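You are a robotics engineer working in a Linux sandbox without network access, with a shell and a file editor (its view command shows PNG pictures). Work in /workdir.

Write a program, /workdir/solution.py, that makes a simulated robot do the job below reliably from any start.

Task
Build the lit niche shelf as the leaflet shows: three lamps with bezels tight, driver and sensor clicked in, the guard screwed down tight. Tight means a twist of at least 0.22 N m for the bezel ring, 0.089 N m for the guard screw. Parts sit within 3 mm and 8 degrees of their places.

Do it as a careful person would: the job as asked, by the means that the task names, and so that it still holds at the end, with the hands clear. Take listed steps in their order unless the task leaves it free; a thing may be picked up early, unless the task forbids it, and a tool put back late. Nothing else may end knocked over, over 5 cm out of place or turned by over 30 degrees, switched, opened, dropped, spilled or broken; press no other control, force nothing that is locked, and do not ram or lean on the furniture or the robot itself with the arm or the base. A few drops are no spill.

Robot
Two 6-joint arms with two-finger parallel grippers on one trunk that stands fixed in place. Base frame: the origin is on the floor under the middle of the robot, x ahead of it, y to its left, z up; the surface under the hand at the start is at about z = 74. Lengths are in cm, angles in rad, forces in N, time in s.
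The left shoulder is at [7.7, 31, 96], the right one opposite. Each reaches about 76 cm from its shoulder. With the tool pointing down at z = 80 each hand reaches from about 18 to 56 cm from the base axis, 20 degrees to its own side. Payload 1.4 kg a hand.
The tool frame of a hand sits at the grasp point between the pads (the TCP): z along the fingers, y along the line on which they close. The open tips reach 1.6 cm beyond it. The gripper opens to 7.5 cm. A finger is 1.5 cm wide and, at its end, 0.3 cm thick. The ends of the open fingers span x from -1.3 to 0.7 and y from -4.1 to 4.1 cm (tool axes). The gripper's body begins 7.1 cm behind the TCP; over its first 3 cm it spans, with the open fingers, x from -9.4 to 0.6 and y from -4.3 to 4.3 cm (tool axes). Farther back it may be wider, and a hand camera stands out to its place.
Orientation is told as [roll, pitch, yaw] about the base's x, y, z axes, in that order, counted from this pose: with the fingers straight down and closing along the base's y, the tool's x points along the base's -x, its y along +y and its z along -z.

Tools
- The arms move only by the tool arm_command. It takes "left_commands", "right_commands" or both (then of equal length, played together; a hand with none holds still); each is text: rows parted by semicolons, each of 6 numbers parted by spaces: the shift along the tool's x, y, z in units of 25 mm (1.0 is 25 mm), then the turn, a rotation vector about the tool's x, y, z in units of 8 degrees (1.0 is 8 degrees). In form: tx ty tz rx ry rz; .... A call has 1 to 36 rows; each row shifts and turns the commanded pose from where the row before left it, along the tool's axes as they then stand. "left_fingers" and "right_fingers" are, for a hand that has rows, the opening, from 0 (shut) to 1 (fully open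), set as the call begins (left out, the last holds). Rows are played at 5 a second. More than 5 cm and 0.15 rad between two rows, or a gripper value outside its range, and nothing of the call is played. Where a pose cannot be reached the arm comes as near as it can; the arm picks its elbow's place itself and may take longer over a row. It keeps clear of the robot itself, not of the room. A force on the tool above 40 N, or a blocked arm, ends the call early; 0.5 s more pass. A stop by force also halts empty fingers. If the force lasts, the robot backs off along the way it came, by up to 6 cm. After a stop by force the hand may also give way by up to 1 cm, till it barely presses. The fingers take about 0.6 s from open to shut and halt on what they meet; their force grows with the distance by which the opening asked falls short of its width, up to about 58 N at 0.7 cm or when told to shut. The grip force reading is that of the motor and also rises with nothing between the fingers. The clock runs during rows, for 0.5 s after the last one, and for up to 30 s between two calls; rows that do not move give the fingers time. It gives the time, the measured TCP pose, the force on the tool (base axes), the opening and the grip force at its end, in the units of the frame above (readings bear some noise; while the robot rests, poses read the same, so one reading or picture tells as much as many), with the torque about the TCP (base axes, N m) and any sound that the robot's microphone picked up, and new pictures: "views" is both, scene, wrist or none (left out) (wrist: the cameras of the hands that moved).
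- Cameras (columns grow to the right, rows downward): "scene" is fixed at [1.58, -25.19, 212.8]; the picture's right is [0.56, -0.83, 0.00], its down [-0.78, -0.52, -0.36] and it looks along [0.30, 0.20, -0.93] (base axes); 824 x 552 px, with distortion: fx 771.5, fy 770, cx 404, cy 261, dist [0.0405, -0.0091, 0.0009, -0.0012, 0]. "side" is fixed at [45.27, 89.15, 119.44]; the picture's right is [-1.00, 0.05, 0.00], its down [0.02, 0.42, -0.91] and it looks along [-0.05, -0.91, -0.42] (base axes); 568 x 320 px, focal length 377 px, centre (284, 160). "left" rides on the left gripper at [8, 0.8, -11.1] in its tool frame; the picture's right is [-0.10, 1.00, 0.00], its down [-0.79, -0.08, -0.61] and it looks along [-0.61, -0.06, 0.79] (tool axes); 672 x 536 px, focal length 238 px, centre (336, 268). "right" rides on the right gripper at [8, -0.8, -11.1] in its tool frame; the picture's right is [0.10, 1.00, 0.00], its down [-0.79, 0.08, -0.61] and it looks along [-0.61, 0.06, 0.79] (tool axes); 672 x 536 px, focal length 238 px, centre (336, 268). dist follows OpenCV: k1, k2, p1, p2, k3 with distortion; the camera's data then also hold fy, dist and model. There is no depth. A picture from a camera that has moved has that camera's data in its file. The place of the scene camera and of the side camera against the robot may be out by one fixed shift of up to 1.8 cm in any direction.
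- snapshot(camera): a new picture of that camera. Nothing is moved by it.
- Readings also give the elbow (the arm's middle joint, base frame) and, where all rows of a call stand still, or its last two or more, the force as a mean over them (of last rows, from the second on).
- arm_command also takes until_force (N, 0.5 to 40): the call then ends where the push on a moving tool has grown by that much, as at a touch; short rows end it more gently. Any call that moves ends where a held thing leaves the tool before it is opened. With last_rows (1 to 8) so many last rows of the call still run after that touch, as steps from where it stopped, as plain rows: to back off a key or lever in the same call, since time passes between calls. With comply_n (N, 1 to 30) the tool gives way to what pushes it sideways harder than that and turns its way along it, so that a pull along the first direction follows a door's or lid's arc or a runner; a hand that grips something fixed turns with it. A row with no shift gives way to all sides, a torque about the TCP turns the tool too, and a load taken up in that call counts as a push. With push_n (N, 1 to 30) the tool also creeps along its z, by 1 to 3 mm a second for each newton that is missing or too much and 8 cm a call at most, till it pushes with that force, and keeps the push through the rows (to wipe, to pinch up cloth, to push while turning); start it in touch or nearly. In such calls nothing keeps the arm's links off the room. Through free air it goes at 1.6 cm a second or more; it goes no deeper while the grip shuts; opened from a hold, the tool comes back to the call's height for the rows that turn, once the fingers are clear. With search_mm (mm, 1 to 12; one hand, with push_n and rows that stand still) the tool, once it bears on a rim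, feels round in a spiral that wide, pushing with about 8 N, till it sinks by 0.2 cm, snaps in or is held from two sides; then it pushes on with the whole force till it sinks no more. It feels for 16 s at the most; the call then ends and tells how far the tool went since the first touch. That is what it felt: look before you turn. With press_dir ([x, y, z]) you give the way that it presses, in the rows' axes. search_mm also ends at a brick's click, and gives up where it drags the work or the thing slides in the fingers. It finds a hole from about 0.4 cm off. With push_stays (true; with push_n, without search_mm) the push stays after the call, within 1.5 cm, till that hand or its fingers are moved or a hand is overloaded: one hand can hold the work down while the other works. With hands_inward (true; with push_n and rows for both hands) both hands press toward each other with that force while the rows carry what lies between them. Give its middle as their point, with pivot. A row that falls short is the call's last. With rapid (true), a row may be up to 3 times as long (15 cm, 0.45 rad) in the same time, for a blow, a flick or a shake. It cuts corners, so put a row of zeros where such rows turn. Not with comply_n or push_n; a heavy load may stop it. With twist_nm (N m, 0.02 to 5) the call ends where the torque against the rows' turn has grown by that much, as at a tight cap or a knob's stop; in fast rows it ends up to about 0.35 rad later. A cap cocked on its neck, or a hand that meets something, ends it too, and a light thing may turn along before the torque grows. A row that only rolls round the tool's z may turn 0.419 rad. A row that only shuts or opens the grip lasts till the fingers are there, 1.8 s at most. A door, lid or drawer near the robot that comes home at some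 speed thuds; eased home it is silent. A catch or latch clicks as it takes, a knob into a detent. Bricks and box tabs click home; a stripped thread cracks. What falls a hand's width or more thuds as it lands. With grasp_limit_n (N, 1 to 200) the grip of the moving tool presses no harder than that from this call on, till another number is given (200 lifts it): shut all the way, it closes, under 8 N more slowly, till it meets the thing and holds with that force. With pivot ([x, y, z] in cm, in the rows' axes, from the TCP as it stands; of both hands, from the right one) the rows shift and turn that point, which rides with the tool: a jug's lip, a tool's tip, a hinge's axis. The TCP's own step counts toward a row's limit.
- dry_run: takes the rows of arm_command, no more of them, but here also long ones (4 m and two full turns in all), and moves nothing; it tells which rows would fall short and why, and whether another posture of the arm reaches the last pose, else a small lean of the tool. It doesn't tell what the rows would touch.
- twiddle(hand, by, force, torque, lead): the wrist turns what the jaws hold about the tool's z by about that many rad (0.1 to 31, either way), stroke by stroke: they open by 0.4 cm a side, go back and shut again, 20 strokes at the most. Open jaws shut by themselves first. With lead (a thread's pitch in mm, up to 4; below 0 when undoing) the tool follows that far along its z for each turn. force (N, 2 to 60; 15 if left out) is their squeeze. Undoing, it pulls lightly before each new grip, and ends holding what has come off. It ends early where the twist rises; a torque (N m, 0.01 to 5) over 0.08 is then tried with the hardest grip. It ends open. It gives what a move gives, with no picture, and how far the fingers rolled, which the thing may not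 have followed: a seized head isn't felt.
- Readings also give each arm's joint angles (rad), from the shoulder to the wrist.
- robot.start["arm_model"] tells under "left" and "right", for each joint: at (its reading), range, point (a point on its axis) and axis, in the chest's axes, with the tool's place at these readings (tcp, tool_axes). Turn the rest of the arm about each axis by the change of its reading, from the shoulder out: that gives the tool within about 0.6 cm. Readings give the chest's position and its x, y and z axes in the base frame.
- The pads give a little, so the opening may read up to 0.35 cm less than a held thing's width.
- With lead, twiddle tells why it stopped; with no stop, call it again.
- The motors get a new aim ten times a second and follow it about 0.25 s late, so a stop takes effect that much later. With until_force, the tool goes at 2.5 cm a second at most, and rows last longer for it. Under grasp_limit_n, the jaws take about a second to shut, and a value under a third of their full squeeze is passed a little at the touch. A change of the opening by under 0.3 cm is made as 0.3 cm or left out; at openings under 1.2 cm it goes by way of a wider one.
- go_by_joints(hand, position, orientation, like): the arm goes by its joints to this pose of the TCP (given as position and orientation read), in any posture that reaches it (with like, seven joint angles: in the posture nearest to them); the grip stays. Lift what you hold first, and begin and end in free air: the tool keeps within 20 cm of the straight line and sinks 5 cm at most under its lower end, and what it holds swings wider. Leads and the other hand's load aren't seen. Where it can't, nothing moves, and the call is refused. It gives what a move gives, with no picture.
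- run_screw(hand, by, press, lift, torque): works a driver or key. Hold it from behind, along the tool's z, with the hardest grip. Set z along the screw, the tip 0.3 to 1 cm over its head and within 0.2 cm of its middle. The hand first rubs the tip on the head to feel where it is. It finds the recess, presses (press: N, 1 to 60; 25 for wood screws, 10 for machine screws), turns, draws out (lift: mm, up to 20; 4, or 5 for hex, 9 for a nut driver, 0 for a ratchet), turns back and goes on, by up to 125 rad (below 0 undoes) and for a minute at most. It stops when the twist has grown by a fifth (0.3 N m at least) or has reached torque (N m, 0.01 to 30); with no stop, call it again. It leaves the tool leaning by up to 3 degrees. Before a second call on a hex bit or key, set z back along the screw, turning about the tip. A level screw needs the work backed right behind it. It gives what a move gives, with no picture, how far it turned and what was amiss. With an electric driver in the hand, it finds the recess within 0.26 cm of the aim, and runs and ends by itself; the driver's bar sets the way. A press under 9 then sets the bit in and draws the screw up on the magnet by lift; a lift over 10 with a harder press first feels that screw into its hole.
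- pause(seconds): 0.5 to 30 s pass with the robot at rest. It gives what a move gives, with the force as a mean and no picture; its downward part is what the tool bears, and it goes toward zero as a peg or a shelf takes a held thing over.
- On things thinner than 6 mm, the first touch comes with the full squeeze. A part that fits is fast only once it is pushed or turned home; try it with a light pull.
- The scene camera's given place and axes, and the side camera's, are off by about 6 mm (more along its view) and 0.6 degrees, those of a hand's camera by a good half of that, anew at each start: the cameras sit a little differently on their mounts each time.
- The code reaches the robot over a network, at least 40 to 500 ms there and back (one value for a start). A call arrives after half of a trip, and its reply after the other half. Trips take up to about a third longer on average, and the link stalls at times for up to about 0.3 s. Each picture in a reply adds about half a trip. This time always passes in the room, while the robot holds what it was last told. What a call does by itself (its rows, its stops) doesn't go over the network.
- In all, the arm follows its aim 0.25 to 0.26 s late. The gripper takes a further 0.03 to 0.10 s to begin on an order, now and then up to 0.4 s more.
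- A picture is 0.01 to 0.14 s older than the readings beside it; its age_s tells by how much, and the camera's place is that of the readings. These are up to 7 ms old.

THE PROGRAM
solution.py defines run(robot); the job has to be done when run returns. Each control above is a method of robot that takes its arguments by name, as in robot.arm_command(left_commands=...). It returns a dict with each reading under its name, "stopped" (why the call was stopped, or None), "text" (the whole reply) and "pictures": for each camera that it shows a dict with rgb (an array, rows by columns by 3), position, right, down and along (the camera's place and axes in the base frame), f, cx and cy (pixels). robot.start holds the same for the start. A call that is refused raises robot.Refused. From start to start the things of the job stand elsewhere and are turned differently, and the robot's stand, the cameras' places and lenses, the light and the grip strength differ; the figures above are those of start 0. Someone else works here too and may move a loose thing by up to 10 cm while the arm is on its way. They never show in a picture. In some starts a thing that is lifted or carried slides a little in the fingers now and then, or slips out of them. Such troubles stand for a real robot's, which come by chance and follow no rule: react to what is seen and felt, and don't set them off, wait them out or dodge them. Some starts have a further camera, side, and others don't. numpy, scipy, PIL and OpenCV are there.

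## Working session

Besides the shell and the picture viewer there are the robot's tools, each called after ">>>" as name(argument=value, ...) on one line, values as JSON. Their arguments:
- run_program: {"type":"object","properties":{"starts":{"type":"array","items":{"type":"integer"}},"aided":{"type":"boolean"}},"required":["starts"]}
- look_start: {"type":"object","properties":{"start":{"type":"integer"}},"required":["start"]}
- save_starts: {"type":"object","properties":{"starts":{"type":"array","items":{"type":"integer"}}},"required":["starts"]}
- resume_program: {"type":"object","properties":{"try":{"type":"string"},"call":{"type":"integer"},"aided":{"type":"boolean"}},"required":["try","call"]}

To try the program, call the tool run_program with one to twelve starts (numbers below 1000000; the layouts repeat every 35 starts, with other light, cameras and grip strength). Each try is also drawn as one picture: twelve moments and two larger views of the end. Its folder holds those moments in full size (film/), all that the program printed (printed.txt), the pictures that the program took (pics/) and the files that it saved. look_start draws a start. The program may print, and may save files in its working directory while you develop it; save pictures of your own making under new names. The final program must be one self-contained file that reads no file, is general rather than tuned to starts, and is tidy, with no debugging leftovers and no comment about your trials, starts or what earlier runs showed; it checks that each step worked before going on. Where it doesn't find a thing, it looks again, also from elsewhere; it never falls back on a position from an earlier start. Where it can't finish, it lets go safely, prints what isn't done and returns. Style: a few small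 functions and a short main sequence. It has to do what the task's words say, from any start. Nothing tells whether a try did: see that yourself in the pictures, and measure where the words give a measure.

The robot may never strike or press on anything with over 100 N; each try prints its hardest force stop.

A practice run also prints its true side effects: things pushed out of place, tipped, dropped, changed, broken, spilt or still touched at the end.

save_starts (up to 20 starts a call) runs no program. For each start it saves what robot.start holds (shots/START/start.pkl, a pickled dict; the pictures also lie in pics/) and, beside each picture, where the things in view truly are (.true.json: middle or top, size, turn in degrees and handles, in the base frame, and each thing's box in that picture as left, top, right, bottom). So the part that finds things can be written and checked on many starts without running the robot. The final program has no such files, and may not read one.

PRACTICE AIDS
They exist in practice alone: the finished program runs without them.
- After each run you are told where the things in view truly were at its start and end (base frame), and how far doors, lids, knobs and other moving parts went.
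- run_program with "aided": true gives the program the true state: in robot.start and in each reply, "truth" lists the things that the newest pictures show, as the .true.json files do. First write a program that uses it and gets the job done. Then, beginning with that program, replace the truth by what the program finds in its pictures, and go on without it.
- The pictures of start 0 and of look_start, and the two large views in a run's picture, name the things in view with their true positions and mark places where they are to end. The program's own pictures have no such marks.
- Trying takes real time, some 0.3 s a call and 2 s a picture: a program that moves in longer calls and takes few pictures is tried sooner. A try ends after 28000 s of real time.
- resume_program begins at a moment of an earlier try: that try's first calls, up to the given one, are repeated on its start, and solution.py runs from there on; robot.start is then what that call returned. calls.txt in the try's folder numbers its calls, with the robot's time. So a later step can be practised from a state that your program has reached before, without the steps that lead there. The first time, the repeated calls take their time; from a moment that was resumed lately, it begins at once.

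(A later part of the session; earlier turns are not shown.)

```bash
cd /workdir && cat src/e_scene.py src/f_rig.py
```

```text
# ---------------------------------------------------------------- the table as the scene camera shows it

CELL = 0.25
GRID = np.stack(np.meshgrid(np.arange(8, 86, CELL), np.arange(-68, 68, CELL), indexing="ij"), -1)
FROM_SHOULDER = norm(abs(GRID) - [6, 30])
TRAY, TRAY_TOP, TRAYS_APART = (14.65, 12.85), TABLE + 0.9, 63
# The wooden holders on the left and the right tray: middle of the top, half sides, radius.
HOLDERS = ([((-9.2, y, 1.5), (0, 0), 3.1) for y in (-9, 0, 9)] + [((1.3, y, 0.9), (1.2, 1.7), 0) for y in (-9, 0, 9)],
           [((-1.8, y, 0.9), (2.2, 0.4), 0) for y in (3.3, 8.7)]
           + [((-1.5, -8.1, 1.2), (0, 0), 1.3), ((11.4, -9.2, 0.5), (1.15, 2.9), 0)])


def level(z, points=GRID):
    return np.concatenate([points, np.full(points.shape[:-1] + (1,), z)], -1)


def cells(points):
    """Column and row of the grid for these points."""
    return (points[..., 1::-1] - GRID[0, 0, ::-1]) / CELL


def disc(radius):
    return cv2.getStructuringElement(cv2.MORPH_ELLIPSE, (2 * round(radius / CELL) + 1,) * 2)


def tone(rgb, wood):
    """Lightness, blueness and greenness over those of the table's wood."""
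    r, g, b = np.moveaxis(np.log((rgb + 8) / (wood + 8)), -1, 0)
    return np.stack([g, b - r, g - (r + b) / 2], -1).astype(np.float32)


def likeness(tones, colour):
    return np.exp(-(((tones[..., :2] - colour[:2]) / colour[2:]) ** 2).sum(-1)).astype(np.float32)


def peaks(scores, apart, least, most):
    """Row and column of the highest places that lie this many cells apart, best first."""
    scores, found = scores.copy(), []
    while len(found) < most and scores.max() > least:
        found.append(np.unravel_index(np.argmax(scores), scores.shape))
        cv2.circle(scores, (int(found[-1][1]), int(found[-1][0])), int(apart), 0, -1)
    return found


def on_level(view, point, z):
    """Where the line of sight through this point meets a height."""
    return view.eye + (point - view.eye) * (z - view.eye[2]) / (point[2] - view.eye[2])


def tray_scores(lightness, shown, yaw):
    """How well a tray with this turn fits each cell, by the step or the thin shadow along its edges."""
    spin = cv2.getRotationMatrix2D(cells(np.array([45.0, 0])).tolist(), -np.degrees(yaw), 1)
    turned, shown = (cv2.warpAffine(image, spin, image.shape[::-1]) for image in (lightness, shown))
    n, m, score = round(TRAY[0] / CELL), round(TRAY[1] / CELL), 0
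    for axis, along, off in ((0, (2 * m, 1), n), (1, (1, 2 * n), m)):
        for way in (-1, 1):
            inside, outside = np.roll(turned, 2 * way, axis), np.roll(turned, -2 * way, axis)
            line_like = np.clip(np.minimum(inside, outside) - turned, -0.02, 0.06)
            step_like = np.clip(outside - inside, -0.02, 0.1)
            score = score + np.roll(cv2.blur((line_like + 0.3 * step_like) * shown, along), -way * off, axis)
    return cv2.warpAffine(score, cv2.invertAffineTransform(spin), score.shape[::-1])


class Scene:
    """One picture, laid flat over the table."""
    LEVEL = 76.6

    def __init__(self, view):
        self.view = view
        pixels = view.project(level(self.LEVEL))
        rgb, self.free = sample(view.image, pixels), sample(view.free, pixels) > 0.9
        warm = self.free & (gap(move(52), (17, 55), GRID) == 0) & (abs(rgb[..., 2] / (rgb[..., 0] + 1) - 0.68) < 0.14)
        self.wood = np.median(rgb[warm & (rgb[..., 1] > np.percentile(rgb[warm, 1], 25))], 0)
        self.tones = tone(rgb, self.wood)

    def clutter(self):
        """Where something other than wood stands."""
        odd = ((self.tones[..., 1] > 0.2) | (self.tones[..., 0] < -0.7)) & self.free
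        return cv2.morphologyEx(odd.astype(np.uint8), cv2.MORPH_OPEN, disc(0.75))

    def specks(self):
        """How much each cell looks like a small bit of metal that lies alone on wood."""
        around = [(cv2.medianBlur(np.clip(100 * self.tones[..., k] + 128, 0, 255).astype(np.uint8), 13) - 128.0) / 100
                  for k in (0, 1)]
        lighter, bluer = self.tones[..., 0] - around[0], self.tones[..., 1] - np.maximum(around[1], -0.03)
        metal = cv2.GaussianBlur(np.maximum(bluer, 0) + 0.25 * abs(lighter) * (bluer > 0.02), (0, 0), 1.2)
        ring = cv2.circle(np.zeros((19, 19)), (9, 9), 6, 1, 2)
        bare = cv2.erode((self.free & (self.clutter() == 0) & (around[0] > -0.65)).astype(np.uint8), disc(1.0))
        return (metal - 3 * cv2.filter2D(metal, -1, ring / ring.sum())) * bare

    def spots(self, kind, most, where=True):
        """Poses where the colours are those of this kind of thing, with their scores, best first."""
        if kind is SCREW:
            scores = 6 * self.specks() * where
            return [(scores[at], move(*GRID[at], self.LEVEL)) for at in peaks(scores, 1.0 / CELL, 0.2, most)]
        size = max(kind.half) + kind.radius + 2
        local = np.stack(np.meshgrid(span(size, CELL), span(size, CELL), indexing="ij"), -1)
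        yaws = np.arange(0, PI, 0.08) if any(kind.half) else [0.0]
        maps = [(likeness(self.tones, colour) * self.free, inner, outer) for colour, inner, outer in kind.looks]
        scores = np.ones((len(yaws),) + self.free.shape, np.float32)
        for score, yaw in zip(scores, yaws):
            distance = gap(turn(yaw * Z), kind.half, local)
            for like, inner, outer in maps:
                zone = ((distance >= inner) & (distance <= outer)).astype(np.float32)
                seen = cv2.filter2D(self.free.astype(np.float32), -1, zone / zone.sum())
                score *= np.maximum(cv2.filter2D(like, -1, zone / zone.sum()), 0) / np.maximum(seen, 0.7)
        best = scores.max(0) ** (1 / len(maps)) * where
        return [(best[at], move(*GRID[at], self.LEVEL) @ turn(yaws[np.argmax(scores[:, at[0], at[1]])] * Z))
                for at in peaks(best, (1.5 * kind.radius + 1.2 * max(kind.half)) / CELL, 0.15, most)]

    def search(self, edges, poses, blur, spread):
        """The best fit of a flat model near the best of these poses."""
        scores = np.concatenate([edge_scores(self.view, edges, some, blur) for some in np.array_split(poses, 20)])
        best = poses[np.argmax(scores)]
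        return Fit([self.view], lambda eye: edges, best, [spread, spread, 0.01, 1e-4, 1e-4, 0.03], (3, 2, 2))

    def shelf(self, model, last=None):
        """The shelf's pose, for a model of its edges: where it was seen last, or wherever its colour shows."""
        spots = [T @ turn(a * Z) @ move(z=SHELF_TOP - self.LEVEL) for _, T in self.spots(SHELF, 1) for a in (0, PI)]
        for guesses in filter(len, ([last] * (last is not None), spots)):
            poses = [shifted(T @ turn(a * Z), span(2.4, 0.3), span(2.4, 0.3)) for T in guesses for a in span(0.16, 0.04)]
            fit = self.search(model(1000 * Z)[::2], np.concatenate(poses), 1.5, 1.0)
            trace("scene shelf", fit.share)
            if fit.share > (0.45 if guesses is spots else 0.55):
                return fit.pose
        raise Trouble("the shelf is not in sight")

    def table_edge(self):
        """A pose on the table's near edge, with x pointing over the table."""
        poses = np.concatenate([shifted(move(25, 0, TABLE) @ turn(a * Z), span(14, 0.4), [0]) for a in span(0.075, 0.015)])
        strips = [np.c_[np.full(56, x), span(55, 2)[:56], np.zeros(56)] for x in (-2, -0.6, 0.6, 2)]
        pixels = self.view.project(np.array([carry_all(poses, strip) for strip in strips]))
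        wooden = likeness(tone(sample(self.view.image, pixels), self.wood), TABLE_WOOD)
        rise = (wooden[2:].mean(0) - wooden[:2].mean(0)) * (sample(self.view.free, pixels).min(0) > 0.9)
        return poses[np.argmax(rise.sum(1))]

    def trays(self, edge, shelf):
        """The two trays, which stand left and right of the shelf behind the table's edge."""
        pixels, yaws = self.view.project(level(TRAY_TOP)), span(0.14, 0.0175)
        lightness = tone(sample(self.view.image, pixels), self.wood)[..., 0]
        shown = (sample(self.view.free, pixels) > 0.9) & (gap(shelf, SHELF.half, GRID) > 2.0)
        scores = np.array([tray_scores(lightness, cv2.erode(shown.astype(np.uint8), disc(0.5)), yaw) for yaw in yaws])
        best = scores.max(0) + (gap(edge @ move(TRAY[0] + 7), (4, 50), GRID) == 0)
        with_partner = best + np.roll(cv2.dilate(best, np.ones((round(8 / CELL),) * 2)), round(TRAYS_APART / CELL), 1)
        left = peaks(with_partner * (GRID[..., 1] > 10), 1, 0, 1)[0]
        right = peaks(best * (gap(move(*GRID[left]) @ move(y=-TRAYS_APART), (4, 4), GRID) == 0), 1, 0, 1)[0]
        return [move(*GRID[at], TRAY_TOP) @ turn(yaws[np.argmax(scores[:, at[0], at[1]])] * Z) for at in (left, right)]


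# ---------------------------------------------------------------- both arms and what is known of the table

class Rig:
    """The arms, the shelf and the parts. A Kalman filter over the arms' errors and the shelf's place
    ties the arms and the cameras together."""

    def __init__(self, robot):
        self.robot = robot
        self.arms = [Arm(robot, side) for side in SIDES]
        self.state = np.r_[USUAL_ERRORS, USUAL_ERRORS, 0, 0, 0]
        self.doubt = block_diag(*[arm.first_doubt() for arm in self.arms], np.eye(3))
        self.scene_shift = np.zeros(3)
        self.fitted = []        # parts on the shelf, with their poses in its frame
        self.loose = []         # what the scene camera takes for parts, the likeliest first
        self.strays = []        # parts that were let go somewhere and should be looked for there first
        self.misses = []        # poses of the tool at which a grasp has failed
        self.edge = self.trays = self.clutter = self.bare = None

    @property
    def shelf(self):
        return move(*self.state[-3:-1], SHELF_TOP) @ turn(self.state[-1] * Z)

    def put_shelf(self, T, shift, angle):
        self.state[-3:] = *T[:2, 3], yaw_of(T)
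        self.doubt[-3:], self.doubt[:, -3:] = 0, 0
        self.doubt[-3:, -3:] = np.diag([shift, shift, angle]) ** 2

    def set_state(self, state):
        self.state = state
        for arm, errors in zip(self.arms, state[:-3].reshape(2, -1)):
            arm.set_errors(errors)

    def learn(self, arm, seen, vagueness):
        """Take in that this arm's camera sees the shelf at the pose `seen`."""
        relative, before = inv(arm.pose) @ seen, self.state
        noise = (vagueness * np.diag([0.08, 0.08, 0.08, 0.004, 0.004, 0.002])) ** 2
        self.doubt += np.diag(([0.001] * 6 + [0.04] * 3 + [0] * 2) * 2 + [0.1, 0.1, 0.005]) ** 2

        def miss(state):
            self.set_state(state)
            return step_of(relative @ inv(self.shelf) @ arm.pose)

        state = before
        for _ in range(2):
            r = miss(state)
            H = np.array([(r - miss(state + 1e-5 * e)) / 1e-5 for e in np.eye(len(state))]).T
            gain = self.doubt @ H.T @ np.linalg.inv(H @ self.doubt @ H.T + noise)
            state = before + gain @ (r + H @ (state - before))
        self.doubt = self.doubt - gain @ H @ self.doubt
        trace("learn", arm.side, miss(before) * [10, 10, 10, 57, 57, 57], miss(state) * [10, 10, 10, 57, 57, 57])
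        self.set_state(state)

    def shelf_edges(self, eye):
        """The edges of the shelf and of the parts on it, as far as they are in sight."""
        edges = SHELF_EDGES
        for part in self.fitted:
            if part.kind is not SCREW:
                edges = unhidden(edges, eye, part.pose, part.kind.half, part.kind.radius + 0.15)
                edges = np.r_[edges, placed(part.pose, part.kind.edges(carry(inv(part.pose), eye)))]
        return edges

    def find_shelf(self, view, reach, angle):
        """The shelf as this picture shows it, searched within this many cm and rad of where it was."""
        step = max(0.12, reach / 14)
        poses = np.concatenate([shifted(self.shelf @ turn(a * Z), span(reach, step), span(reach, step))
                                for a in span(angle, 0.03)])
        scores = edge_scores(view, self.shelf_edges(carry(inv(self.shelf), view.eye))[::3], poses, 1.5 + reach / 3)
        spread = [reach / 3] * 3 + [angle / 3] * 3
        fits = [Fit([view], self.shelf_edges, self.shelf, spread, (8, 6, 4, 3, 2, 2) if reach > 1.5 else (4, 3, 2), poses[k])
                for k in np.argsort(-scores)[:1 + 5 * (reach > 1.5)]]
        return max(fits, key=lambda fit: fit.score)

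    def sight_shelf(self, arm, view, covered=None):
        """Learn from this picture of the arm's camera; gives the shelf's pose as that picture shows it."""
        view, covered = copy(view), Part(arm.load.kind, arm.pose @ arm.load.pose) if arm.load else covered
        if covered:
            view.free = view.free.copy()
            view.hide(carry(covered.pose, covered.kind.outline()), 4)
        for reach, angle, share, count in ((1.2, 0.03, 0.45, 35), (3, 0.12, 0.55, 60)):
            fit = self.find_shelf(view, reach, angle)
            trace("shelf", reach, fit.count, round(fit.share, 2))
            if fit.share > share and fit.count > count:
                relative = inv(arm.pose) @ fit.pose
                if norm((fit.pose - self.shelf)[:2, 3]) > 0.7 and self.trays:
                    self.put_shelf(fit.pose, 0.5, 0.03)
                self.learn(arm, fit.pose, max(1, 140 / fit.count))
                return arm.pose @ relative
        raise Trouble("the shelf is not where it was")

    def nearest(self, point):
        return min(self.arms, key=lambda arm: norm(point[:2] - arm.shoulder))

    def use(self, arm):
        """Have the other arm stand aside."""
        for other in self.arms:
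            if other is not arm:
                other.park()
        return arm

    def scene(self):
        self.use(None)
        view = View(self.robot.snapshot(camera="scene")["pictures"]["scene"])
        view.pose[:3, 3] += self.scene_shift
        for arm in self.arms:
            for points in arm.outline():
                view.hide(points)
        return Scene(view)

    def study_shelf(self, swings=(0.0, -0.7, 0.7)):
        for arm in self.arms:
            for swing in swings:
                self.use(arm).travel(arm.viewpoint(self.shelf[:3, 3], swing * arm.sign, 8), width=OPEN)
                self.sight_shelf(arm, arm.look())

    def calibrate(self):
        """Find the shelf and the table, and learn the arms' and the cameras' errors."""
        for arm in self.arms:
            arm.calibrate_camera(self.robot.start["pictures"][arm.side])
        scene = self.scene()
        seen, edge = scene.shelf(self.shelf_edges), scene.table_edge()
        self.put_shelf(seen, 1.5, 0.015)
        self.study_shelf()
        self.scene_shift = (self.shelf - seen)[:3, 3]
        self.edge, *self.trays = [move(*self.scene_shift) @ T for T in [edge] + scene.trays(edge, seen)]

    def refind_shelf(self):
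        seen = self.scene().shelf(self.shelf_edges, self.shelf)
        if norm(step_of(inv(self.shelf) @ seen) * [1, 1, 0, 0, 0, 15]) > 1.2:
            self.put_shelf(seen, 1.0, 0.02)
            self.study_shelf()

    def wanted(self, kind):
        return len(kind.seats) - sum(part.kind is kind for part in self.fitted)

    def on_shelf(self):
        return [Part(SHELF, self.shelf)] + [Part(part.kind, self.shelf @ part.pose) for part in self.fitted]

    def surface(self, point):
        """The height of what lies under a point: shelf, tray or table."""
        if gap(self.shelf, SHELF.half, point) == 0:
            return SHELF_TOP
        return TRAY_TOP if any(gap(T, TRAY, point) < 0.3 for T in self.trays) else TABLE

    def sweep(self):
        """The table as the hands' cameras show it from above."""
        for arm in self.arms:
            for x, y in ((10, 18), (32, 18), (32, 42), (10, 42)):
                self.use(arm).travel(arm.viewpoint(carry(self.edge, [x, y * arm.sign, 0]), 0, 14), width=OPEN)
                yield Scene(arm.look())

    def survey(self, closely=False):
        """See where the loose parts may be and what else stands on the table."""
        scene, found = self.scene(), []
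        shelf, *fitted = self.on_shelf()
        where = (carry(inv(self.edge), level(TABLE))[..., 0] > 0.5) & (FROM_SHOULDER < 77)
        for part in fitted:
            where &= part.distance(GRID) > 0.8
        for each in self.sweep() if closely else [scene]:
            for kind in filter(self.wanted, PARTS):
                for score, T in each.spots(kind, self.wanted(kind) + (6 if kind is SCREW else 2), where):
                    height = 0.5 if kind is SCREW else kind.height
                    T[:3, 3] = on_level(each.view, T[:3, 3], self.surface(T[:3, 3]) + height)
                    found.append((score / (1 + 2 * (shelf.distance(T[:3, 3]) == 0)), Part(kind, T)))
        self.loose = []
        for _, part in sorted(found, key=lambda each: -each[0]):
            if all(other.kind is not part.kind or other.distance(part.middle) > 0.5 for other in self.loose):
                self.loose.append(part)
        self.clutter = scene.clutter() * where * (shelf.distance(GRID) > 2.5)
        self.bare = where & (likeness(scene.tones, SHADED) > 0.3) & scene.free

    def likely(self):
        return [part for kind in PARTS for part in [p for p in self.loose if p.kind is kind][:self.wanted(kind)]]
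```

```bash
cd /workdir && cat src/g_parts.py src/h_plan.py
```

```text
# ---------------------------------------------------------------- parts in the hands' pictures

def leanings(most):
    """Upright, and leaning to all sides by up to this angle."""
    rings = np.linspace(0, most, round(most / 0.27) + 1)[1:]
    return [move()] + [turn(t * np.array([np.cos(a), np.sin(a), 0])) for t in rings for a in np.arange(8) * PI / 4]


def levelled(T):
    """The pose with its z upright, or straight down if it is nearer to that."""
    return swung(T, np.cross(T[:3, 2] * np.sign(T[2, 2]), Z))


def across(view, T, reach, step):
    """The pose, shifted over a grid that faces the camera."""
    return view.pose @ shifted(inv(view.pose) @ T, span(reach, step), span(reach, step))


def best_of(view, kind, poses, blur=1.5):
    poses = np.array(poses)
    edges = kind.edges(carry(inv(poses[len(poses) // 2]), view.eye))
    return poses[np.argmax(edge_scores(view, edges, poses, blur))]


def refit(views, kind, T, shift=0.5):
    """The fit of a part that lies near this pose; level, unless the pictures speak against it."""
    lean, twist, scale = 0.02 + kind.leans / 3, 0.2 if kind.ways else 1e-4, 0.05 if kind.lying else 0.003
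    fit = Fit(views, kind.edges, T, [shift] * 3 + [lean, lean, twist], (4, 3, 2, 2), scale=scale)
    if abs(fit.pose[2, 2]) < 0.975:
        return fit
    flat = Fit(views, kind.edges, levelled(fit.pose), [shift] * 3 + [0.006, 0.006, twist], (3, 2, 2), scale=scale)
    return flat if flat.score > 0.85 * fit.score else fit


def search_part(view, kind, near, reach=2.0):
    """The best fit of a part within reach of a pose."""
    near = move(*near[:3, 3]) @ turn(yaw_of(near) * Z)
    turns = leanings(kind.leans)
    if any(kind.half):
        turns = [turn((a + b) * Z) for a in (0, PI) for b in span(0.1, 0.1)]
    elif kind is SENSOR:
        turns += [kind.resting(R, -kind.height * Z) for R in kind.on_side(1, PI) + kind.on_side(13)]
    starts = []
    for R in turns:
        poses = shifted(near @ R, span(reach, 0.2), span(reach, 0.2), span(1, 1))
        scores = edge_scores(view, kind.edges(carry(inv(near @ R), view.eye))[::2], poses, 2.0)
        starts.append((scores.max(), poses[np.argmax(scores)]))
    fits = []
    for _, T in sorted(starts, key=lambda each: -each[0])[:5]:
        T = refit([view], kind, T).pose
        if kind.ways and not any(kind.half):
            poses = [T @ turn(a * Z) for a in np.arange(0, 2 * PI / kind.ways, 0.08)]
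            T = max(poses, key=lambda T: edge_scores(view, kind.edges(carry(inv(T), view.eye)), T, 1.0))
        fits.append(refit([view], kind, T))
    return max(fits, key=lambda fit: fit.score)


def metal(view, point):
    """How much each pixel differs from the wood around it as bare steel does, in spots as small as a screw at this point."""
    rgb = view.rgb.copy()
    rgb[view.free == 0] = np.median(rgb[view.free > 0], 0)
    over_wood = np.log((view.rgb + np.float32(8)) / (cv2.medianBlur(rgb, 41) + np.float32(8)))
    bluer, lighter = over_wood[..., 2] - over_wood[..., 0], over_wood[..., 1]
    shine = np.clip(np.maximum(bluer / 0.2, (abs(lighter + 0.1) - 0.3) / 0.5 + 5 * np.minimum(bluer, 0)), 0, 1)
    solid = cv2.GaussianBlur(shine, (0, 0), 1) * view.free > 0.62
    _, spots, boxes, _ = cv2.connectedComponentsWithStats(solid.astype(np.uint8))
    large = norm(boxes[:, 2:4]) > 3.8 * view.focal[0] / carry(inv(view.pose), point)[2]
    return shine * (cv2.dilate((large[spots] & solid).astype(np.uint8), np.ones((5, 5))) == 0)


def match_head(view, T, reach):
    """Score and pose of the best match of a screw's head, which is bright when seen from straight above."""
    poses, view = across(view, T, reach, 0.05), copy(view)
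    pixels = view.project(carry_all(poses, np.vstack([arc(-0.1 * Z, r, Z, 16)[:, :3] for r in (0.32, 0.52)])))
    ring, around = np.split(np.log(sample(view.image, pixels)[..., 1:].mean(-1) + 15), 2, -1)
    scores = np.sort(np.clip(ring - around, -1, 1), -1)[:, :12].mean(-1)
    view.free = np.ones_like(view.free)
    return scores.max(), Fit([view], SCREW.edges, poses[np.argmax(scores)], [0.1, 0.1] + [1e-4] * 4, (2, 2), scale=0.05).pose


def match_screw(view, shine, poses):
    """Score and pose of the best match of a screw's outline among these poses, which are all turned alike."""
    T, mask = poses[len(poses) // 2], np.zeros((64, 64), np.uint8)
    middle, outline = view.project(carry(T, -0.6 * Z)), SCREW.outline()
    if T[2, 2] > 0.99:
        outline[:, 2] = np.maximum(outline[:, 2], -1.25)
    for points in np.split(carry(T, outline), 2):
        hull = cv2.convexHull((16 * (view.project(points) - middle + 32)).astype(np.int32))
        cv2.fillConvexPoly(mask, hull, 255, cv2.LINE_AA, 4)
    away = cv2.distanceTransform((mask < 70).astype(np.uint8), cv2.DIST_L2, 3)
    offsets = np.argwhere(away < 4.5)[:, ::-1] - 32
    inside, sector = away[away < 4.5] == 0, (np.arctan2(*offsets.T) % (2 * PI) // (PI / 3))
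    zones = np.array([inside] + [~inside & (sector == k) for k in range(6)], np.float32).T
    pixels = view.project(carry_all(poses, -0.6 * Z[None])) + offsets
    free = sample(view.free, pixels)
    means = (sample(shine, pixels) * free) @ zones / np.maximum(free @ zones, 0.5 * zones.sum(0) + 1e-6)
    scores = means[:, 0] - 0.7 * means[:, 1:].mean(1) - 0.4 * means[:, 1:].max(1)
    return scores.max(), poses[np.argmax(scores)]


def spot_screw(view, foot, reach):
    """Scores and poses of a screw that stands or lies near this point of a surface, one for each way it may be turned."""
    shine, grid = metal(view, foot), span(reach, 0.12)
    rough = [match_screw(view, shine, shifted(SCREW.resting(R, foot), grid, grid)) for R in [move()] + SCREW.on_side(12)]
    middle = Part(SCREW, max(rough, key=lambda match: match[0])[1]).middle
    matches = [match_screw(view, shine, across(view, SCREW.resting(R, np.r_[middle[:2], foot[2]]), 0.6, 0.06))
               for R in [move()] + SCREW.on_side(36)]
    head = match_head(view, SCREW.resting(move(), foot), reach)
    return [head if head[0] > 0.55 else matches[0]] + matches[1:]


def settle(rig, part, eye):
    """Add a line of sight to a small part, and put the part where these lines meet what it rests on."""
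    part.sightings.append((eye, part.pose[:3, 3].copy()))
    ways = [(point - eye) / norm(point - eye) for eye, point in part.sightings]
    rows = np.vstack([(np.eye(3) - np.outer(way, way)) / 0.04 for way in ways])
    wanted = np.concatenate([block @ point for block, (_, point) in zip(np.split(rows, len(ways)), part.sightings)])
    rest, options = part.pose[2, 3] - carry(part.pose, part.kind.outline())[:, 2].min(), []
    for level, spread in ((TABLE, 0.15), (TRAY_TOP, 0.15), (SHELF_TOP, 0.15), (part.pose[2, 3] - rest, 1.0)):
        A, b = np.r_[rows, [Z / spread]], np.r_[wanted, (level + rest) / spread]
        point = np.linalg.lstsq(A, b, rcond=None)[0]
        odd = 4 * (rig.surface(point + part.middle - part.pose[:3, 3]) != level) + 4 * spread
        options.append((norm(A @ point - b) ** 2 + odd, point))
    trace("settle", part.kind.name, np.array([o[0] for o in options]), min(options, key=lambda option: option[0])[1])
    part.pose[:3, 3] = min(options, key=lambda option: option[0])[1]


def track(views, part, reach):
    """The pose of a part that should lie within reach of where it was; the last picture is the newest."""
    kind, view = part.kind, views[-1]
    if kind is SCREW:
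        score, T = match_head(view, part.pose, reach)
        if score < 0.55 or part.pose[2, 2] < 0.9:
            score, T = match_screw(view, metal(view, part.middle), across(view, part.pose, reach, 0.04))
        good = score > 0.25
    else:
        fit = refit(views, kind, best_of(view, kind, across(view, part.pose, reach, 0.1)))
        score, T, good = fit.share, fit.pose, fit.share > 0.55
    trace("track", kind.name, round(score, 2), (T - part.pose)[:3, 3], "tilt", np.degrees(tilt_of(T)).round())
    if not good:
        raise Trouble(f"the {kind.name} is not where it was")
    return T


def track_load(view, hand, load):
    """How a part sits in the fingers, between which it may have slid or tipped."""
    kind, pads, before = load.kind, move(z=1.3), hand @ load.pose
    if kind is SCREW:
        score, T = match_head(view, before, 0.6)
        trace("load", round(score, 2), (inv(hand) @ T - load.pose)[:3, 3] * 10)
        if score < 0.55:
            raise Trouble("the guard screw has moved in the fingers")
        return inv(hand) @ T
    axes, twist, scale = move(), 0.1 if kind.ways and not any(kind.half) else 0.02, 0.05 if kind.lying else 0.006
    axes[:3, :3] = np.c_[np.cross(hand[:3, 1], before[:3, 2]), hand[:3, 1], before[:3, 2]]
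    moved = best_of(view, kind, [hand @ move(x, 0, z) @ pads @ turn(a * Y) @ inv(pads) @ load.pose
                                 for x in span(0.9, 0.15) for z in span(0.6, 0.2) for a in span(0.36, 0.09)])
    still, slid = (Fit([view], kind.edges, T, [0.3, 0.06, deep, 0.012, tip, twist], (3, 2, 2), axes=axes, scale=scale)
                   for T, deep, tip in ((before, 0.06, 0.008), (moved, 0.15, 0.1)))
    fit = slid if slid.score > 1.1 * still.score + 3 else still
    trace("load", fit is slid, round(fit.share, 2), fit.count, step_of(inv(pads) @ inv(hand) @ fit.pose @ inv(load.pose) @ pads) * [10, 10, 10, 57, 57, 57])
    if fit.share < 0.45:
        raise Trouble(f"the {kind.name} has moved in the fingers")
    return inv(hand) @ fit.pose


# ---------------------------------------------------------------- choosing grasps and places

class Ground:
    """How high things stand on the table, one part left out. Their sides slope, to keep the hand off them."""
    SLOPE = 1.6

    def __init__(self, rig, without=None):
        parts, clutter = rig.likely() + rig.on_shelf(), rig.clutter.copy()
        for part in parts + [without] * bool(without):
            clutter[part.distance(GRID) < (0.5 if part.kind is SCREW else 2.2)] = 0
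        clutter = cv2.morphologyEx(clutter, cv2.MORPH_OPEN, disc(0.5)) | (GRID[..., 0] < 12)
        things = [(TRAY_TOP + 3.5, cv2.distanceTransform(1 - clutter, cv2.DIST_L2, 3) * CELL)]
        for T, holders in zip(rig.trays, HOLDERS):
            things.append((TRAY_TOP, gap(T, TRAY, GRID)))
            things += [(TRAY_TOP + at[2], np.maximum(gap(T @ move(*at), half, GRID) - r, 0)) for at, half, r in holders]
        things += [(carry(part.pose, part.kind.outline())[:, 2].max(), part.distance(GRID)) for part in parts
                   if without is None or norm(part.middle - without.middle) > 0.5 + 0.5 * without.kind.radius]
        self.height = np.max([np.maximum(top - self.SLOPE * away, TABLE) for top, away in things], 0).astype(np.float32)
        self.room = cv2.distanceTransform((rig.bare & (self.height == TABLE)).astype(np.uint8), cv2.DIST_L2, 3) * CELL

    def under(self, points):
        return np.maximum(sample(self.height, cells(points)), TABLE)

    def free_places(self, kind, near, most=16):
        """Points of the bare table with room for a part and the fingers, those next to `near` first."""
        good = (self.room > kind.radius + max(kind.half) + 1.5) & (abs(FROM_SHOULDER - 35) < 12) & (GRID[..., 0] > 20)
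        return [np.r_[GRID[at], TABLE] for at in peaks(good / (1 + norm(GRID - near[:2])), 5 / CELL, 0, most)]


def opening(kind):
    return min(kind.width + 1.7, OPEN)


def grasps(kind):
    """Poses of the tool in the frame of a part."""
    yaws = [0, PI] if any(kind.half) else np.arange(24) * PI / 12
    pitches = np.radians(np.arange(-132, 228, 6) if kind.lying else np.arange(-36, 49, 6))
    holds = [hand_at([*handle, -kind.depth], yaw, pitch) @ inv(pad_point(kind, pitch))
             for handle in kind.handles for yaw in yaws for pitch in pitches]
    if kind is SCREW:  # taken askew, it turns between the fingers; that will do to bring it to a better place
        side = inv(kind.resting(turn(kind.lying * Y), 0 * Z))
        holds += [side @ hand_at([0.15, 0, 0.3], yaw, pitch) @ inv(pad_point(kind, pitch))
                  for yaw in yaws if abs(np.sin(yaw)) > 0.4 for pitch in np.radians([-15, 0, 15, 30, 42, 48])]
    return np.array(holds)


def pad_point(kind, pitch):
    """The place between the pads that goes to a part's grasping depth."""
    return move(0.12, 0, 1.3) if kind.lying else move(np.clip(1.5 * pitch, -0.5, 0.5), 0, 1.55)


def likes(kind, T):
    """All poses in which a part is the same as in this one."""
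    n = kind.ways or 24
    return np.array([T @ turn(2 * PI * k / n * Z) for k in range(n)])


def costs(arm, ground, poses, width, steep=0.5):
    """How bad these poses of the tool are: for their tilt, the joints' limits and what the hand would touch."""
    cost = np.full(poses.shape[:-2], np.inf)
    ok = PI - tilt_of(poses) < 0.92
    margins = arm.margins(raised(poses[ok], 1.5)) - [0, 0, 0.08, 0, 0, 0, 0]
    ok[ok] = margins.min(-1) > 0.03
    if ok.any():
        margins, poses = margins[margins.min(-1) > 0.03], poses[ok]
        points = carry_all(poses, hand_points(width))
        deep = np.maximum((ground.under(points) - points[..., 2]).max(-1) - 0.1, 0)
        cost[ok] = (((PI - tilt_of(poses)) / steep) ** 2 + (poses[:, 2, 1] / 0.3) ** 2
                    + 3 * np.exp(-margins / 0.13).sum(-1) + np.where(deep < 1.2, (deep / 0.2) ** 2, np.inf))
    return cost


def fitting_costs(rig, arm, ground, poses, kind):
    """The same for poses at a seat, where the camera should be over the shelf, and straight over a screw."""
    if kind is SCREW:
        aslant = np.arccos(poses[..., 2, :3] @ [0.54, 0, -0.84])
        return costs(arm, ground, poses, 1.5) + np.where(aslant < 0.17, (aslant / 0.15) ** 2, np.inf)
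    blind = gap(rig.shelf, (11, 4.5), carry_all(poses, np.array([[6.0, 0, 0]]))[..., 0, :])
    return costs(arm, ground, poses, opening(kind), 0.25) + (blind / 5) ** 2 * (kind is not SHELF)


def rests(kind, point):
    """Poses in which a part may be put down at a point. From the steepest of its tilts the sensor falls on its side."""
    tilts = {SCREW: [kind.lying], SENSOR: [0, kind.lying, 1.85, PI]}.get(kind, [0])
    return [kind.resting(R, point) for tilt in tilts for R in kind.on_side(12, tilt)]


def plan(rig, part, seat):
    """The arm and the grasp for a part, and where to put it down first if it can't go straight to its seat.

    `seat` is in the base frame; with None the part only goes out of the way.
    """
    kind, ground, width = part.kind, Ground(rig, part), opening(part.kind)
    if not kind.ways and abs(part.pose[2, 2]) < 0.999:
        part.pose = part.pose @ turn(np.arctan2(-part.pose[2, 1], -part.pose[2, 0]) * Z)
    holds = grasps(kind)
    hands = part.pose @ holds
    again = sum(6 * (norm((hands - T)[:, :3, :3].reshape(-1, 9)) < 0.6) * (norm((hands - T)[:, :3, 3]) < 1.5) for T in rig.misses)
    askew = 3 * (abs(holds[:, 2, 1]) > 0.1)
    take = np.array([costs(arm, ground, hands, width) + again + askew for arm in rig.arms])
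    give = np.zeros_like(take)
    if seat is not None:
        ends = likes(kind, raised(seat, kind.short))[:, None] @ holds
        give = np.array([fitting_costs(rig, arm, ground, ends, kind).min(0) for arm in rig.arms])
    total, stages = (take + give + (np.inf if seat is None else 0))[:, None], [None]
    if total.min() > 6 + 3 * (kind is SCREW) and kind is not SHELF:
        near = np.array([30, 50 * np.sign(part.pose[1, 3])]) if seat is None else rig.shelf[:2, 3]
        stages += [T for point in ground.free_places(kind, near) for T in rests(kind, point)]
    if len(stages) > 1:
        put, ahead = np.array([costs(arm, ground, np.array(stages[1:])[:, None] @ holds, width) for arm in rig.arms]), give
        for _ in range(3):
            later = (put + (ahead + askew)[:, None]).min((0, 2))[:, None] + 4
            ahead = np.minimum(give, (put + later).min(1))
        total = np.concatenate([total, take[:, None] + put + later], 1)
    a, s, g = np.unravel_index(np.argmin(total), total.shape)
    trace("plan", kind.name, part.pose[:3, 3], "tilt", np.degrees(tilt_of(part.pose)).round(), rig.arms[a].side, "direct",
          total[:, 0].min().round(1), "best", total.min().round(1), "take", take[a, g].round(1), "hand tilt",
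          np.degrees(PI - tilt_of(part.pose @ holds[g])).round(), None if s == 0 else (stages[s][:3, 3], np.degrees(tilt_of(stages[s])).round()))
    if np.isinf(total.min()):
        raise Trouble(f"no hand can take the {kind.name} where it lies")
    return rig.arms[a], holds[g], stages[s]
```

```bash
cd /workdir && cat src/i_skills.py src/j_main.py
```

```text
# ---------------------------------------------------------------- finding, taking and putting down

def side_by_side(arm, T, width):
    """Pictures from left and right of a pose of the tool. As the hand doesn't turn, they tell heights well."""
    for side in (-1, 1):
        arm.travel(arm.within_reach(move(*3.5 * side * T[:3, 1] * [1, 1, 0]) @ T, 0.2), width=width)
        yield arm.look()


def examine_screw(rig, arm, point):
    """A screw near this point as two pictures show it, with its score."""
    sights = []
    for view in side_by_side(arm, arm.viewpoint(point), OPEN):
        sights.append((view.eye, spot_screw(view, np.r_[point[:2], rig.surface(point)], 1.4 if sights else 2.4)))
        score, T = max(sights[-1][1], key=lambda match: match[0])
        trace("picture", "examine", arm, view, Part(SCREW, T))
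        point = Part(SCREW, T).middle
        if score < 0.3:
            return score, Part(SCREW, T)
    scores = np.mean([[score for score, _ in matches] for _, matches in sights], 0)
    part = Part(SCREW, None)
    for eye, matches in sights:
        part.pose = matches[np.argmax(scores)][1]
        settle(rig, part, eye)
    return scores.max(), part


def examine(rig, guess):
    """Have a close look at a place where a part may be; gives the part, or None."""
    kind, arm = guess.kind, rig.use(rig.nearest(guess.middle))
    if kind is SCREW:
        score, part = examine_screw(rig, arm, guess.middle)
    else:
        arm.travel(arm.viewpoint(guess.middle), width=OPEN)
        view, foot = arm.look(), np.r_[guess.middle[:2], rig.surface(guess.middle)]
        fit = search_part(view, kind, kind.resting(move(), foot) if kind.lying else guess.pose)
        score, part = fit.share, Part(kind, fit.pose)
        trace("picture", "examine", arm, view, part)
        if kind.lying:
            settle(rig, part, view.eye)
    trace("examine", kind.name, arm.side, guess.middle, round(score, 2), part.middle - guess.middle, "tilt", np.degrees(tilt_of(part.pose)).round())
    done = any(other.kind is kind and norm(other.middle - part.middle) < 1.5 for other in rig.on_shelf())
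    return part if score > (0.35 if kind is SCREW else 0.7) and not done else None


def find(rig, kind):
    """The loose parts of a kind, one after the other, each seen from close by. Those that were missed before come last."""
    for closely in (False, True):
        rig.survey(closely)
        guesses = [part for part in rig.strays + rig.loose if part.kind is kind]
        for guess in sorted(guesses, key=lambda part: sum(part.distance(T[:3, 3]) < 2 for T in rig.misses) // 2):
            rig.strays = [part for part in rig.strays if part is not guess]
            part = examine(rig, guess)
            if part:
                yield part


def follow(rig, arm, part, views, reach):
    """Correct the pose of a part by the newest of these pictures."""
    trace("picture", "high" if len(views) == 1 else "hover", arm, views[-1], part)
    part.pose = rig.sight_shelf(arm, views[-1]) if part.kind is SHELF else track(views, part, reach)
    if part.kind.lying:
        settle(rig, part, views[-1].eye)


def approach(rig, arm, part, grasp):
    """Bring the open fingers just over a part, looking at it on the way."""
    kind, views, part.sightings = part.kind, [], []
    high = raised(part.pose @ grasp, kind.depth + 4 + 7 * kind.lying * max(-(part.pose @ grasp)[2, 0], 0) / 1.4)
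    if kind.lying:
        for view in side_by_side(arm, high, opening(kind)):
            views.append(view)
            follow(rig, arm, part, views, 1.4)
        arm.travel(raised(part.pose @ grasp, 3))
    else:
        arm.travel(arm.within_reach(high), width=opening(kind))
        views.append(arm.look())
        follow(rig, arm, part, views, 1.4)
    arm.rehearse(raised(part.pose @ grasp, kind.depth + 0.7), within=0.1, tries=2)
    if kind is not SHELF and not kind.lying:
        follow(rig, arm, part, views + [arm.look()], 0.6)


def pick(rig, arm, part, grasp):
    kind = part.kind
    rig.misses.append(part.pose @ grasp)
    rig.strays = [part] * (kind is not SHELF) + rig.strays
    approach(rig, rig.use(arm), part, grasp)
    goal, grazing = part.pose @ grasp, kind is SCREW and part.pose[2, 2] < 0.9
    miss = arm.lower(raised(goal, -0.45 * grazing), kind.depth + 0.7 + 0.45 * grazing)
    trace("lowered", miss * [10, 10, 10, 57, 57, 57])
    if miss[2] > 0.2 and not grazing:
        arm.send([arm.aim_at(raised(goal, -min(miss[2], 0.5)))], rest=1)
    if (arm.pose - goal)[2, 3] > 0.5:
        raise Trouble(f"the fingers met something beside the {kind.name}")
    goal = raised(goal, (arm.pose - goal)[2, 3] * grazing)
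    held = move(*carry(inv(arm.pose), goal[:3, 3]) * [1, 0, 1]) @ inv(grasp)
    arm.shut(45 if kind in (SCREW, SHELF) else 30)
    trace("shut", arm.width, arm.squeeze)
    if abs(arm.width - kind.width) > 0.2 + 0.02 * kind.width and not (abs(grasp[2, 1]) > 0.1 and arm.width > 0.25):
        raise Trouble(f"the fingers did not get the {kind.name}")
    arm.load, arm.weight = Part(kind, held), kind.weight
    rig.strays = [other for other in rig.strays if other is not part]
    rig.misses.pop()


def check_hold(arm):
    if not arm.holds:
        raise Trouble(f"the {arm.load.kind.name} slipped out of the fingers")


def let_go(rig, arm):
    """Open the fingers and go up; gives the part where it should now be."""
    part = Part(arm.load.kind, arm.pose @ arm.load.pose)
    arm.load, arm.weight = None, 0.0
    rig.strays.insert(0, part)
    arm.press(0)
    arm.open(opening(part.kind))
    arm.straight(arm.within_reach(raised(arm.pose, part.kind.depth + 2.5)), step=1.0)
    return part


def put(rig, arm, T):
    """Put the load down in this pose."""
    arm.straight(arm.within_reach(raised(arm.pose, 2)), step=1.0)
    arm.travel(raised(T @ inv(arm.load.pose), 3))
    check_hold(arm)
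    arm.lower(raised(T @ inv(arm.load.pose), -0.4), 1.0)
    let_go(rig, arm)


# ---------------------------------------------------------------- fitting

def sight(rig, arm, seat):
    """Look at the load and the shelf; gives the pose of the tool at which the load would be in its seat."""
    view = arm.look()
    check_hold(arm)
    trace("picture", "sight", arm, view, Part(arm.load.kind, arm.pose @ arm.load.pose))
    arm.load.pose = track_load(view, arm.pose, arm.load)
    return rig.sight_shelf(arm, view) @ seat @ inv(arm.load.pose)


def off_seat(arm, goal):
    """How far the load is over its seat, and how far it is turned from it."""
    here, there = arm.pose @ arm.load.pose, goal @ arm.load.pose
    trace("off seat", (here - there)[:3, 3] * 10, step_of(inv(there) @ here)[3:] * 57)
    return (here - there)[2, 3], norm(step_of(inv(there) @ here)[3:5])


def wiggle(arm, goal, radius, twist):
    """Slide the load round in a spiral while it bears on the rim."""
    part, t = goal @ arm.load.pose, np.arange(1, 25) / 24
    path = [move(*radius * min(k + 0.3, 1) * np.array([np.cos(6 * PI * k), np.sin(6 * PI * k), 0]))
            @ part @ turn(twist * np.sin(10 * PI * k) * Z) @ inv(arm.load.pose) for k in t]
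    arm.send([arm.aim_at(T) for T in path + [goal]], rest=1)


def bring(rig, arm, seat):
    """Carry the load over a seat; gives the seat, turned as is best for the hand and as high as the load stays at first."""
    kind = arm.load.kind
    seats = likes(kind, raised(seat, kind.short))
    seat = seats[np.argmin(fitting_costs(rig, arm, Ground(rig), rig.shelf @ seats @ inv(arm.load.pose), kind))]
    arm.straight(arm.within_reach(raised(arm.pose, 2)), step=1.0)
    arm.travel(raised(rig.shelf @ seat @ inv(arm.load.pose), kind.entry - kind.short + 1.5))
    return seat


NUDGES = 0.13 * np.array([[0, 0], [0, 0], [1, 0], [-1, 0], [0, 1], [0, -1]])


def insert(rig, arm, seat):
    """Bring the load down into its seat."""
    kind, goal = arm.load.kind, sight(rig, arm, seat)
    rim = kind.entry - kind.short
    for nudge in NUDGES:
        arm.rehearse(raised(goal, rim + 0.5))
        goal = sight(rig, arm, seat)
        aim = move(*goal[:3, :2] @ nudge) @ raised(goal, -0.25)
        arm.lower(aim, rim + 0.55)
        if off_seat(arm, goal)[0] > 0.2:
            wiggle(arm, aim, 0.3, 0.03 * bool(kind.ways))
        goal = sight(rig, arm, seat)
        height, lean = off_seat(arm, goal)
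        if height < 0.3 and lean < 0.07:
            return
    raise Trouble(f"the {kind.name} does not go in")


def insert_screw(rig, arm, seat):
    """Tap the screw on the guard's tab, then where the hole should be, till it sinks deeper than on the tab."""
    goal, heights = sight(rig, arm, seat), []
    ways = np.c_[np.cross(goal[:3, 1], Z), goal[:3, 1]] * [[1], [1], [0]]
    for nudge in [[0, 0.5], *NUDGES, [0.26, 0], [-0.26, 0]]:
        arm.rehearse(raised(move(*ways @ nudge) @ goal, 0.9), tries=2)
        goal = sight(rig, arm, seat)
        arm.lower(raised(move(*ways @ nudge) @ goal, -0.5), 1.4)
        heights.append(off_seat(arm, sight(rig, arm, seat))[0])
        if heights[-1] < heights[0] - 0.13:
            return
    raise Trouble("the guard screw does not go in")


def check_seat(rig, arm, kind, seat, over=0.0):
    """See that a part sits in its seat, or this far over it."""
    view = arm.look()
    want = rig.sight_shelf(arm, view, Part(kind, rig.shelf @ raised(seat, over))) @ raised(seat, over)
    view.pose = arm.pose @ arm.mount
    trace("picture", "check", arm, view, Part(kind, want))
    T = track([view], Part(kind, want), 0.6)
    shift, turned = on_level(view, T[:3, 3], want[2, 3]) - want[:3, 3], step_of(inv(want) @ T)[3:]
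    trace("check", kind.name, shift * 10, (T - want)[2, 3] * 10, turned * 57)
    if norm(shift) > (0.2 if kind is SCREW else 0.3) or norm(turned) > 0.12:
        raise Trouble(f"the {kind.name} does not sit right")


def click_in(rig, kind, seat, offset):
    """Press a part home with the shut fingers."""
    point = carry(rig.shelf @ raised(seat, kind.short), offset)
    arm = rig.use(rig.nearest(point))
    way = point[:2] - arm.shoulder
    hand = hand_at(1.55 * Z, np.arctan2(way[1], way[0]))
    arm.travel(raised(move(*point) @ hand, 2.5), width=0, grasp_limit_n=12)
    goal = move(*carry(rig.sight_shelf(arm, arm.look()) @ raised(seat, kind.short), offset)) @ hand
    arm.rehearse(raised(goal, 0.6))
    arm.lower(raised(goal, -0.3), 0.4)
    arm.clicked = False
    for force in (8, 15, 21, 26, 30, 34, 38, 41, 44, 47, 50):
        arm.press(force, goal)
        trace("press", force, (arm.pose - goal)[:3, 3] * 10, arm.reply[arm.side + "_contact_force"], arm.clicked)
        if arm.clicked:
            break
    arm.press(0, goal)
    arm.straight(raised(goal, 3), width=OPEN)
    if not arm.clicked:
        raise Trouble(f"the {kind.name} does not click in")
    return arm


def longest_stroke(rig, point, yaws):
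    """The arm that can turn the farthest over a point without a break, and the yaws of that turn."""
    poses, runs = np.array([hand_at(point, yaw) for yaw in yaws]), []
    for arm in sorted(rig.arms, key=lambda arm: norm(point[:2] - arm.shoulder)):
        good = np.flatnonzero((arm.margins(poses) - [0, 0, 0.06, 0, 0, 0.1, 0]).min(-1) > 0.04)
        runs += [(arm, yaws[run[:27]]) for run in np.split(good, np.flatnonzero(np.diff(good) > 1) + 1)]
    return max(runs, key=lambda run: len(run[1]))


class Wrench:
    """A hand that turns a ring or a screw clockwise, stroke by stroke, with its fingers this far down the part's sides."""

    def __init__(self, rig, part, yaws, depth):
        self.rig, self.part, self.kind, self.tool = rig, part, part.kind, (1.55 - depth) * Z
        self.width, self.turned, self.strokes = min(part.kind.width * 1.2 + 0.8, OPEN), 0.0, 0
        self.arm, self.yaws = longest_stroke(rig, carry(rig.shelf @ part.pose, self.tool), yaws)
        arm, hover = rig.use(self.arm), depth + part.kind.short + 0.5
        arm.travel(hand_at(carry(rig.shelf @ part.pose, self.tool + 3 * Z), self.yaws[len(self.yaws) // 2]), width=self.width)
        self.centre()
        start = hand_at(self.point, self.yaws[0])
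        arm.travel(raised(start, 3))
        arm.rehearse(raised(start, hover), within=0.1, tries=2)
        arm.lower(start, hover)

    def centre(self):
        """Look where the part is now, as the shelf may slide."""
        covered = Part(self.kind, self.rig.shelf @ raised(self.part.pose, self.kind.short))
        view = self.arm.look()
        self.point = carry(self.rig.sight_shelf(self.arm, view, covered) @ self.part.pose, self.tool)
        trace("picture", "centre", self.arm, view, covered)
        trace("centre", self.point * 10, np.degrees(yaw_of(self.rig.shelf)).round(1))

    def roll(self, yaws, push=0.0, **options):
        self.arm.send([self.arm.aim_at(hand_at(self.point, yaw), push) for yaw in yaws], **options)

    def stroke(self, grip, push, **stop):
        """Grip, turn, let go and come back; gives the angle at which the twist stopped it, or None."""
        arm, stalled = self.arm, False
        arm.shut(grip)
        trace("stroke", round(self.turned, 1), arm.width, arm.squeeze, (arm.pose[:3, 3] - self.point) * 10, arm.reply[arm.side + "_ft_torque"][2])
        if abs(arm.width - self.kind.width) > 0.25:
            raise Trouble(f"the fingers did not get the {self.kind.name}")
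        try:
            self.roll(self.yaws, push, **stop)
        except Stopped:
            stalled = "torque" in (arm.reply["stopped"] or "")
        done = int(np.argmin(abs(wrap(self.yaws - yaw_of(arm.pose @ DOWN)))))
        trace("     end", round(self.yaws[0] - self.yaws[done], 1), arm.width, arm.squeeze, (arm.pose[:3, 3] - self.point) * 10, arm.reply[arm.side + "_ft_torque"][2], "lag", round(1000 * (arm.aim - arm.q)[5] * arm.sign))
        self.turned, self.strokes = self.turned + self.yaws[0] - self.yaws[done], self.strokes + 1
        self.roll(self.yaws[[done, done]], width=self.width)
        if self.strokes % 3 == 0:
            self.centre()
        self.roll(self.yaws[done::-1])
        arm.bias[:2] -= 0.5 * np.clip(arm.pose[:2, 3] - self.point[:2], -0.3, 0.3)
        return self.yaws[0] - self.yaws[done] if stalled else None

    def leave(self):
        self.arm.straight(raised(self.arm.pose, 4), step=1.0)
        self.arm.jump(raised(self.arm.pose, 0.5))


def tighten_bezel(rig, part):
    wrench, stalls = Wrench(rig, part, np.arange(3.4, -3.4, -0.13), 1.2), 0
    while stalls < 2:
        if wrench.turned > 32:
            raise Trouble("the bezel ring does not get tight")
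        stalls = 0 if wrench.stroke(26, 4, twist_nm=0.33) is None else stalls + 1
    return wrench


def tighten_screw(rig, part):
    facing = wrap(yaw_of(rig.shelf) + PI * (part.pose[0, 3] < POCKET[0]))
    wrench = Wrench(rig, part, facing - span(1.43, 0.13), 0.5)
    while wrench.turned < 44:
        wrench.stroke(45, 2)
    return wrench


# ---------------------------------------------------------------- the job

def clear_hand(rig, arm):
    """Bring a hand into free air, and put down what it still holds."""
    if arm.load and not arm.holds:
        lost = Part(arm.load.kind, arm.pose @ arm.load.pose)
        rig.strays.insert(0, Part(lost.kind, lost.kind.resting(turn(yaw_of(lost.pose) * Z), np.r_[lost.middle[:2], rig.surface(lost.middle)])))
        arm.load, arm.weight = None, 0.0
    if arm.load and arm.load.kind is SHELF:
        arm.straight(raised(arm.pose, SHELF_TOP - 0.5 - (arm.pose @ arm.load.pose)[2, 3]), step=0.5, rest=2)
        let_go(rig, arm)
    if not arm.load:
        arm.open(min(arm.width + 1.5, OPEN))
    with suppress(Stopped):
        arm.straight(arm.within_reach(raised(arm.pose, 4)), step=1.0)
    arm.jump(arm.aloft(arm.pose))
    if arm.load:
        kind, ground = arm.load.kind, Ground(rig)
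        places = np.array([T for point in ground.free_places(kind, arm.pose[:3, 3]) for T in rests(kind, point)])
        put(rig, arm, places[np.argmin(costs(arm, ground, places @ inv(arm.load.pose), opening(kind)))])


def recover(rig):
    """After trouble: have both hands empty and parked, and see whether the shelf has moved."""
    for _ in range(3):
        try:
            for arm in rig.arms:
                if not arm.parked:
                    clear_hand(rig, arm)
            return rig.refind_shelf()
        except Trouble as trouble:
            trace("TROUBLE in recovery", trouble)


def shelf_goal(rig):
    """Where both arms reach all of the shelf: near the table's edge, between the trays."""
    middle = (rig.trays[0][1, 3] + rig.trays[1][1, 3]) / 2
    edge = carry(rig.edge, middle * Y)[0]
    yaw = -PI / 2 if edge < 26 and abs(wrap(yaw_of(rig.shelf) + PI / 2)) < 0.8 else PI / 2
    return move(max(min(edge + 9, 38), edge + 7.3, 32), middle, SHELF_TOP) @ turn(yaw * Z)


def make_room(rig, goal):
    """Set aside the parts that lie where the shelf is to go."""
    rig.survey()
    for guess in rig.likely():
        if Part(SHELF, goal).distance(guess.middle) < guess.kind.radius + 0.8 and Part(SHELF, rig.shelf).distance(guess.middle):
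            part = examine(rig, guess)
            if part:
                arm, grasp, stage = plan(rig, part, None)
                pick(rig, arm, part, grasp)
                put(rig, arm, stage)
                rig.survey()


def move_shelf(rig):
    goal, shelf = shelf_goal(rig), Part(SHELF, rig.shelf)
    trace("goal", goal[:3, 3], yaw_of(goal), "from", shelf.pose[:3, 3], yaw_of(shelf.pose))
    make_room(rig, goal)
    arm, grasp, _ = plan(rig, shelf, goal)
    pick(rig, arm, shelf, grasp)
    path = np.array([between(shelf.pose, goal, t) for t in np.linspace(0, 1, 25)])
    underside = shifted(move(), span(15, 1), span(8.5, 0.85))[:, :3, 3]
    lift = Ground(rig, shelf).under(carry_all(path, underside)).max() - TABLE + 1.2
    arm.send([arm.aim_at(raised(path[0], z) @ inv(arm.load.pose)) for z in np.linspace(0, lift, 6)], rest=1)
    trace("lifted", lift, arm.width, arm.reply[arm.side + "_contact_force"], (arm.pose @ arm.load.pose - path[0])[:3, 3])
    check_hold(arm)
    arm.send([arm.aim_at(raised(T, lift) @ inv(arm.load.pose)) for T in path])
    check_hold(arm)
    trace("set down", arm.lower(raised(goal, -0.5) @ inv(arm.load.pose), lift))
    rig.put_shelf(let_go(rig, arm).pose, 1.0, 0.05)
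    rig.study_shelf()


def choose(rig, kind, seat):
    """A loose part that a hand can take, with the plan for it."""
    trouble = Trouble(f"no loose {kind.name} is in sight")
    for part in find(rig, kind):
        try:
            return part, *plan(rig, part, rig.shelf @ seat)
        except Trouble as out_of_reach:
            trouble = out_of_reach
    raise trouble


def seat_part(rig, kind, seat):
    """Find a part and bring it to its seat, if need be by way of the table."""
    for _ in range(6):
        part, arm, grasp, stage = choose(rig, kind, seat)
        pick(rig, arm, part, grasp)
        if stage is None:
            break
        put(rig, arm, stage)
    else:
        raise Trouble(f"the {kind.name} can't be turned the right way up")
    seat = bring(rig, arm, seat)
    (insert_screw if kind is SCREW else insert)(rig, arm, seat)
    part, seat = let_go(rig, arm), raised(seat, -kind.short)
    check_seat(rig, arm, kind, seat, kind.short)
    rig.strays = [other for other in rig.strays if other is not part]
    rig.fitted.append(Part(kind, seat))


def fasten(rig, part):
    kind, seat = part.kind, part.pose
    if kind in (SENSOR, DRIVER):
        arm = click_in(rig, kind, seat, 3.0 * X * (kind is DRIVER))
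    else:
        wrench = tighten_bezel(rig, part) if kind is BEZEL else tighten_screw(rig, part)
        experiment(rig, part, wrench)
        wrench.leave()
        arm = wrench.arm
    check_seat(rig, arm, kind, seat)


def persist(rig, step, *arguments, tries=5):
    """Do a step, trying again after trouble."""
    for left in reversed(range(tries)):
        try:
            return step(rig, *arguments)
        except Trouble as trouble:
            trace("TROUBLE", trouble)
            recover(rig)
            if not left:
                raise
```

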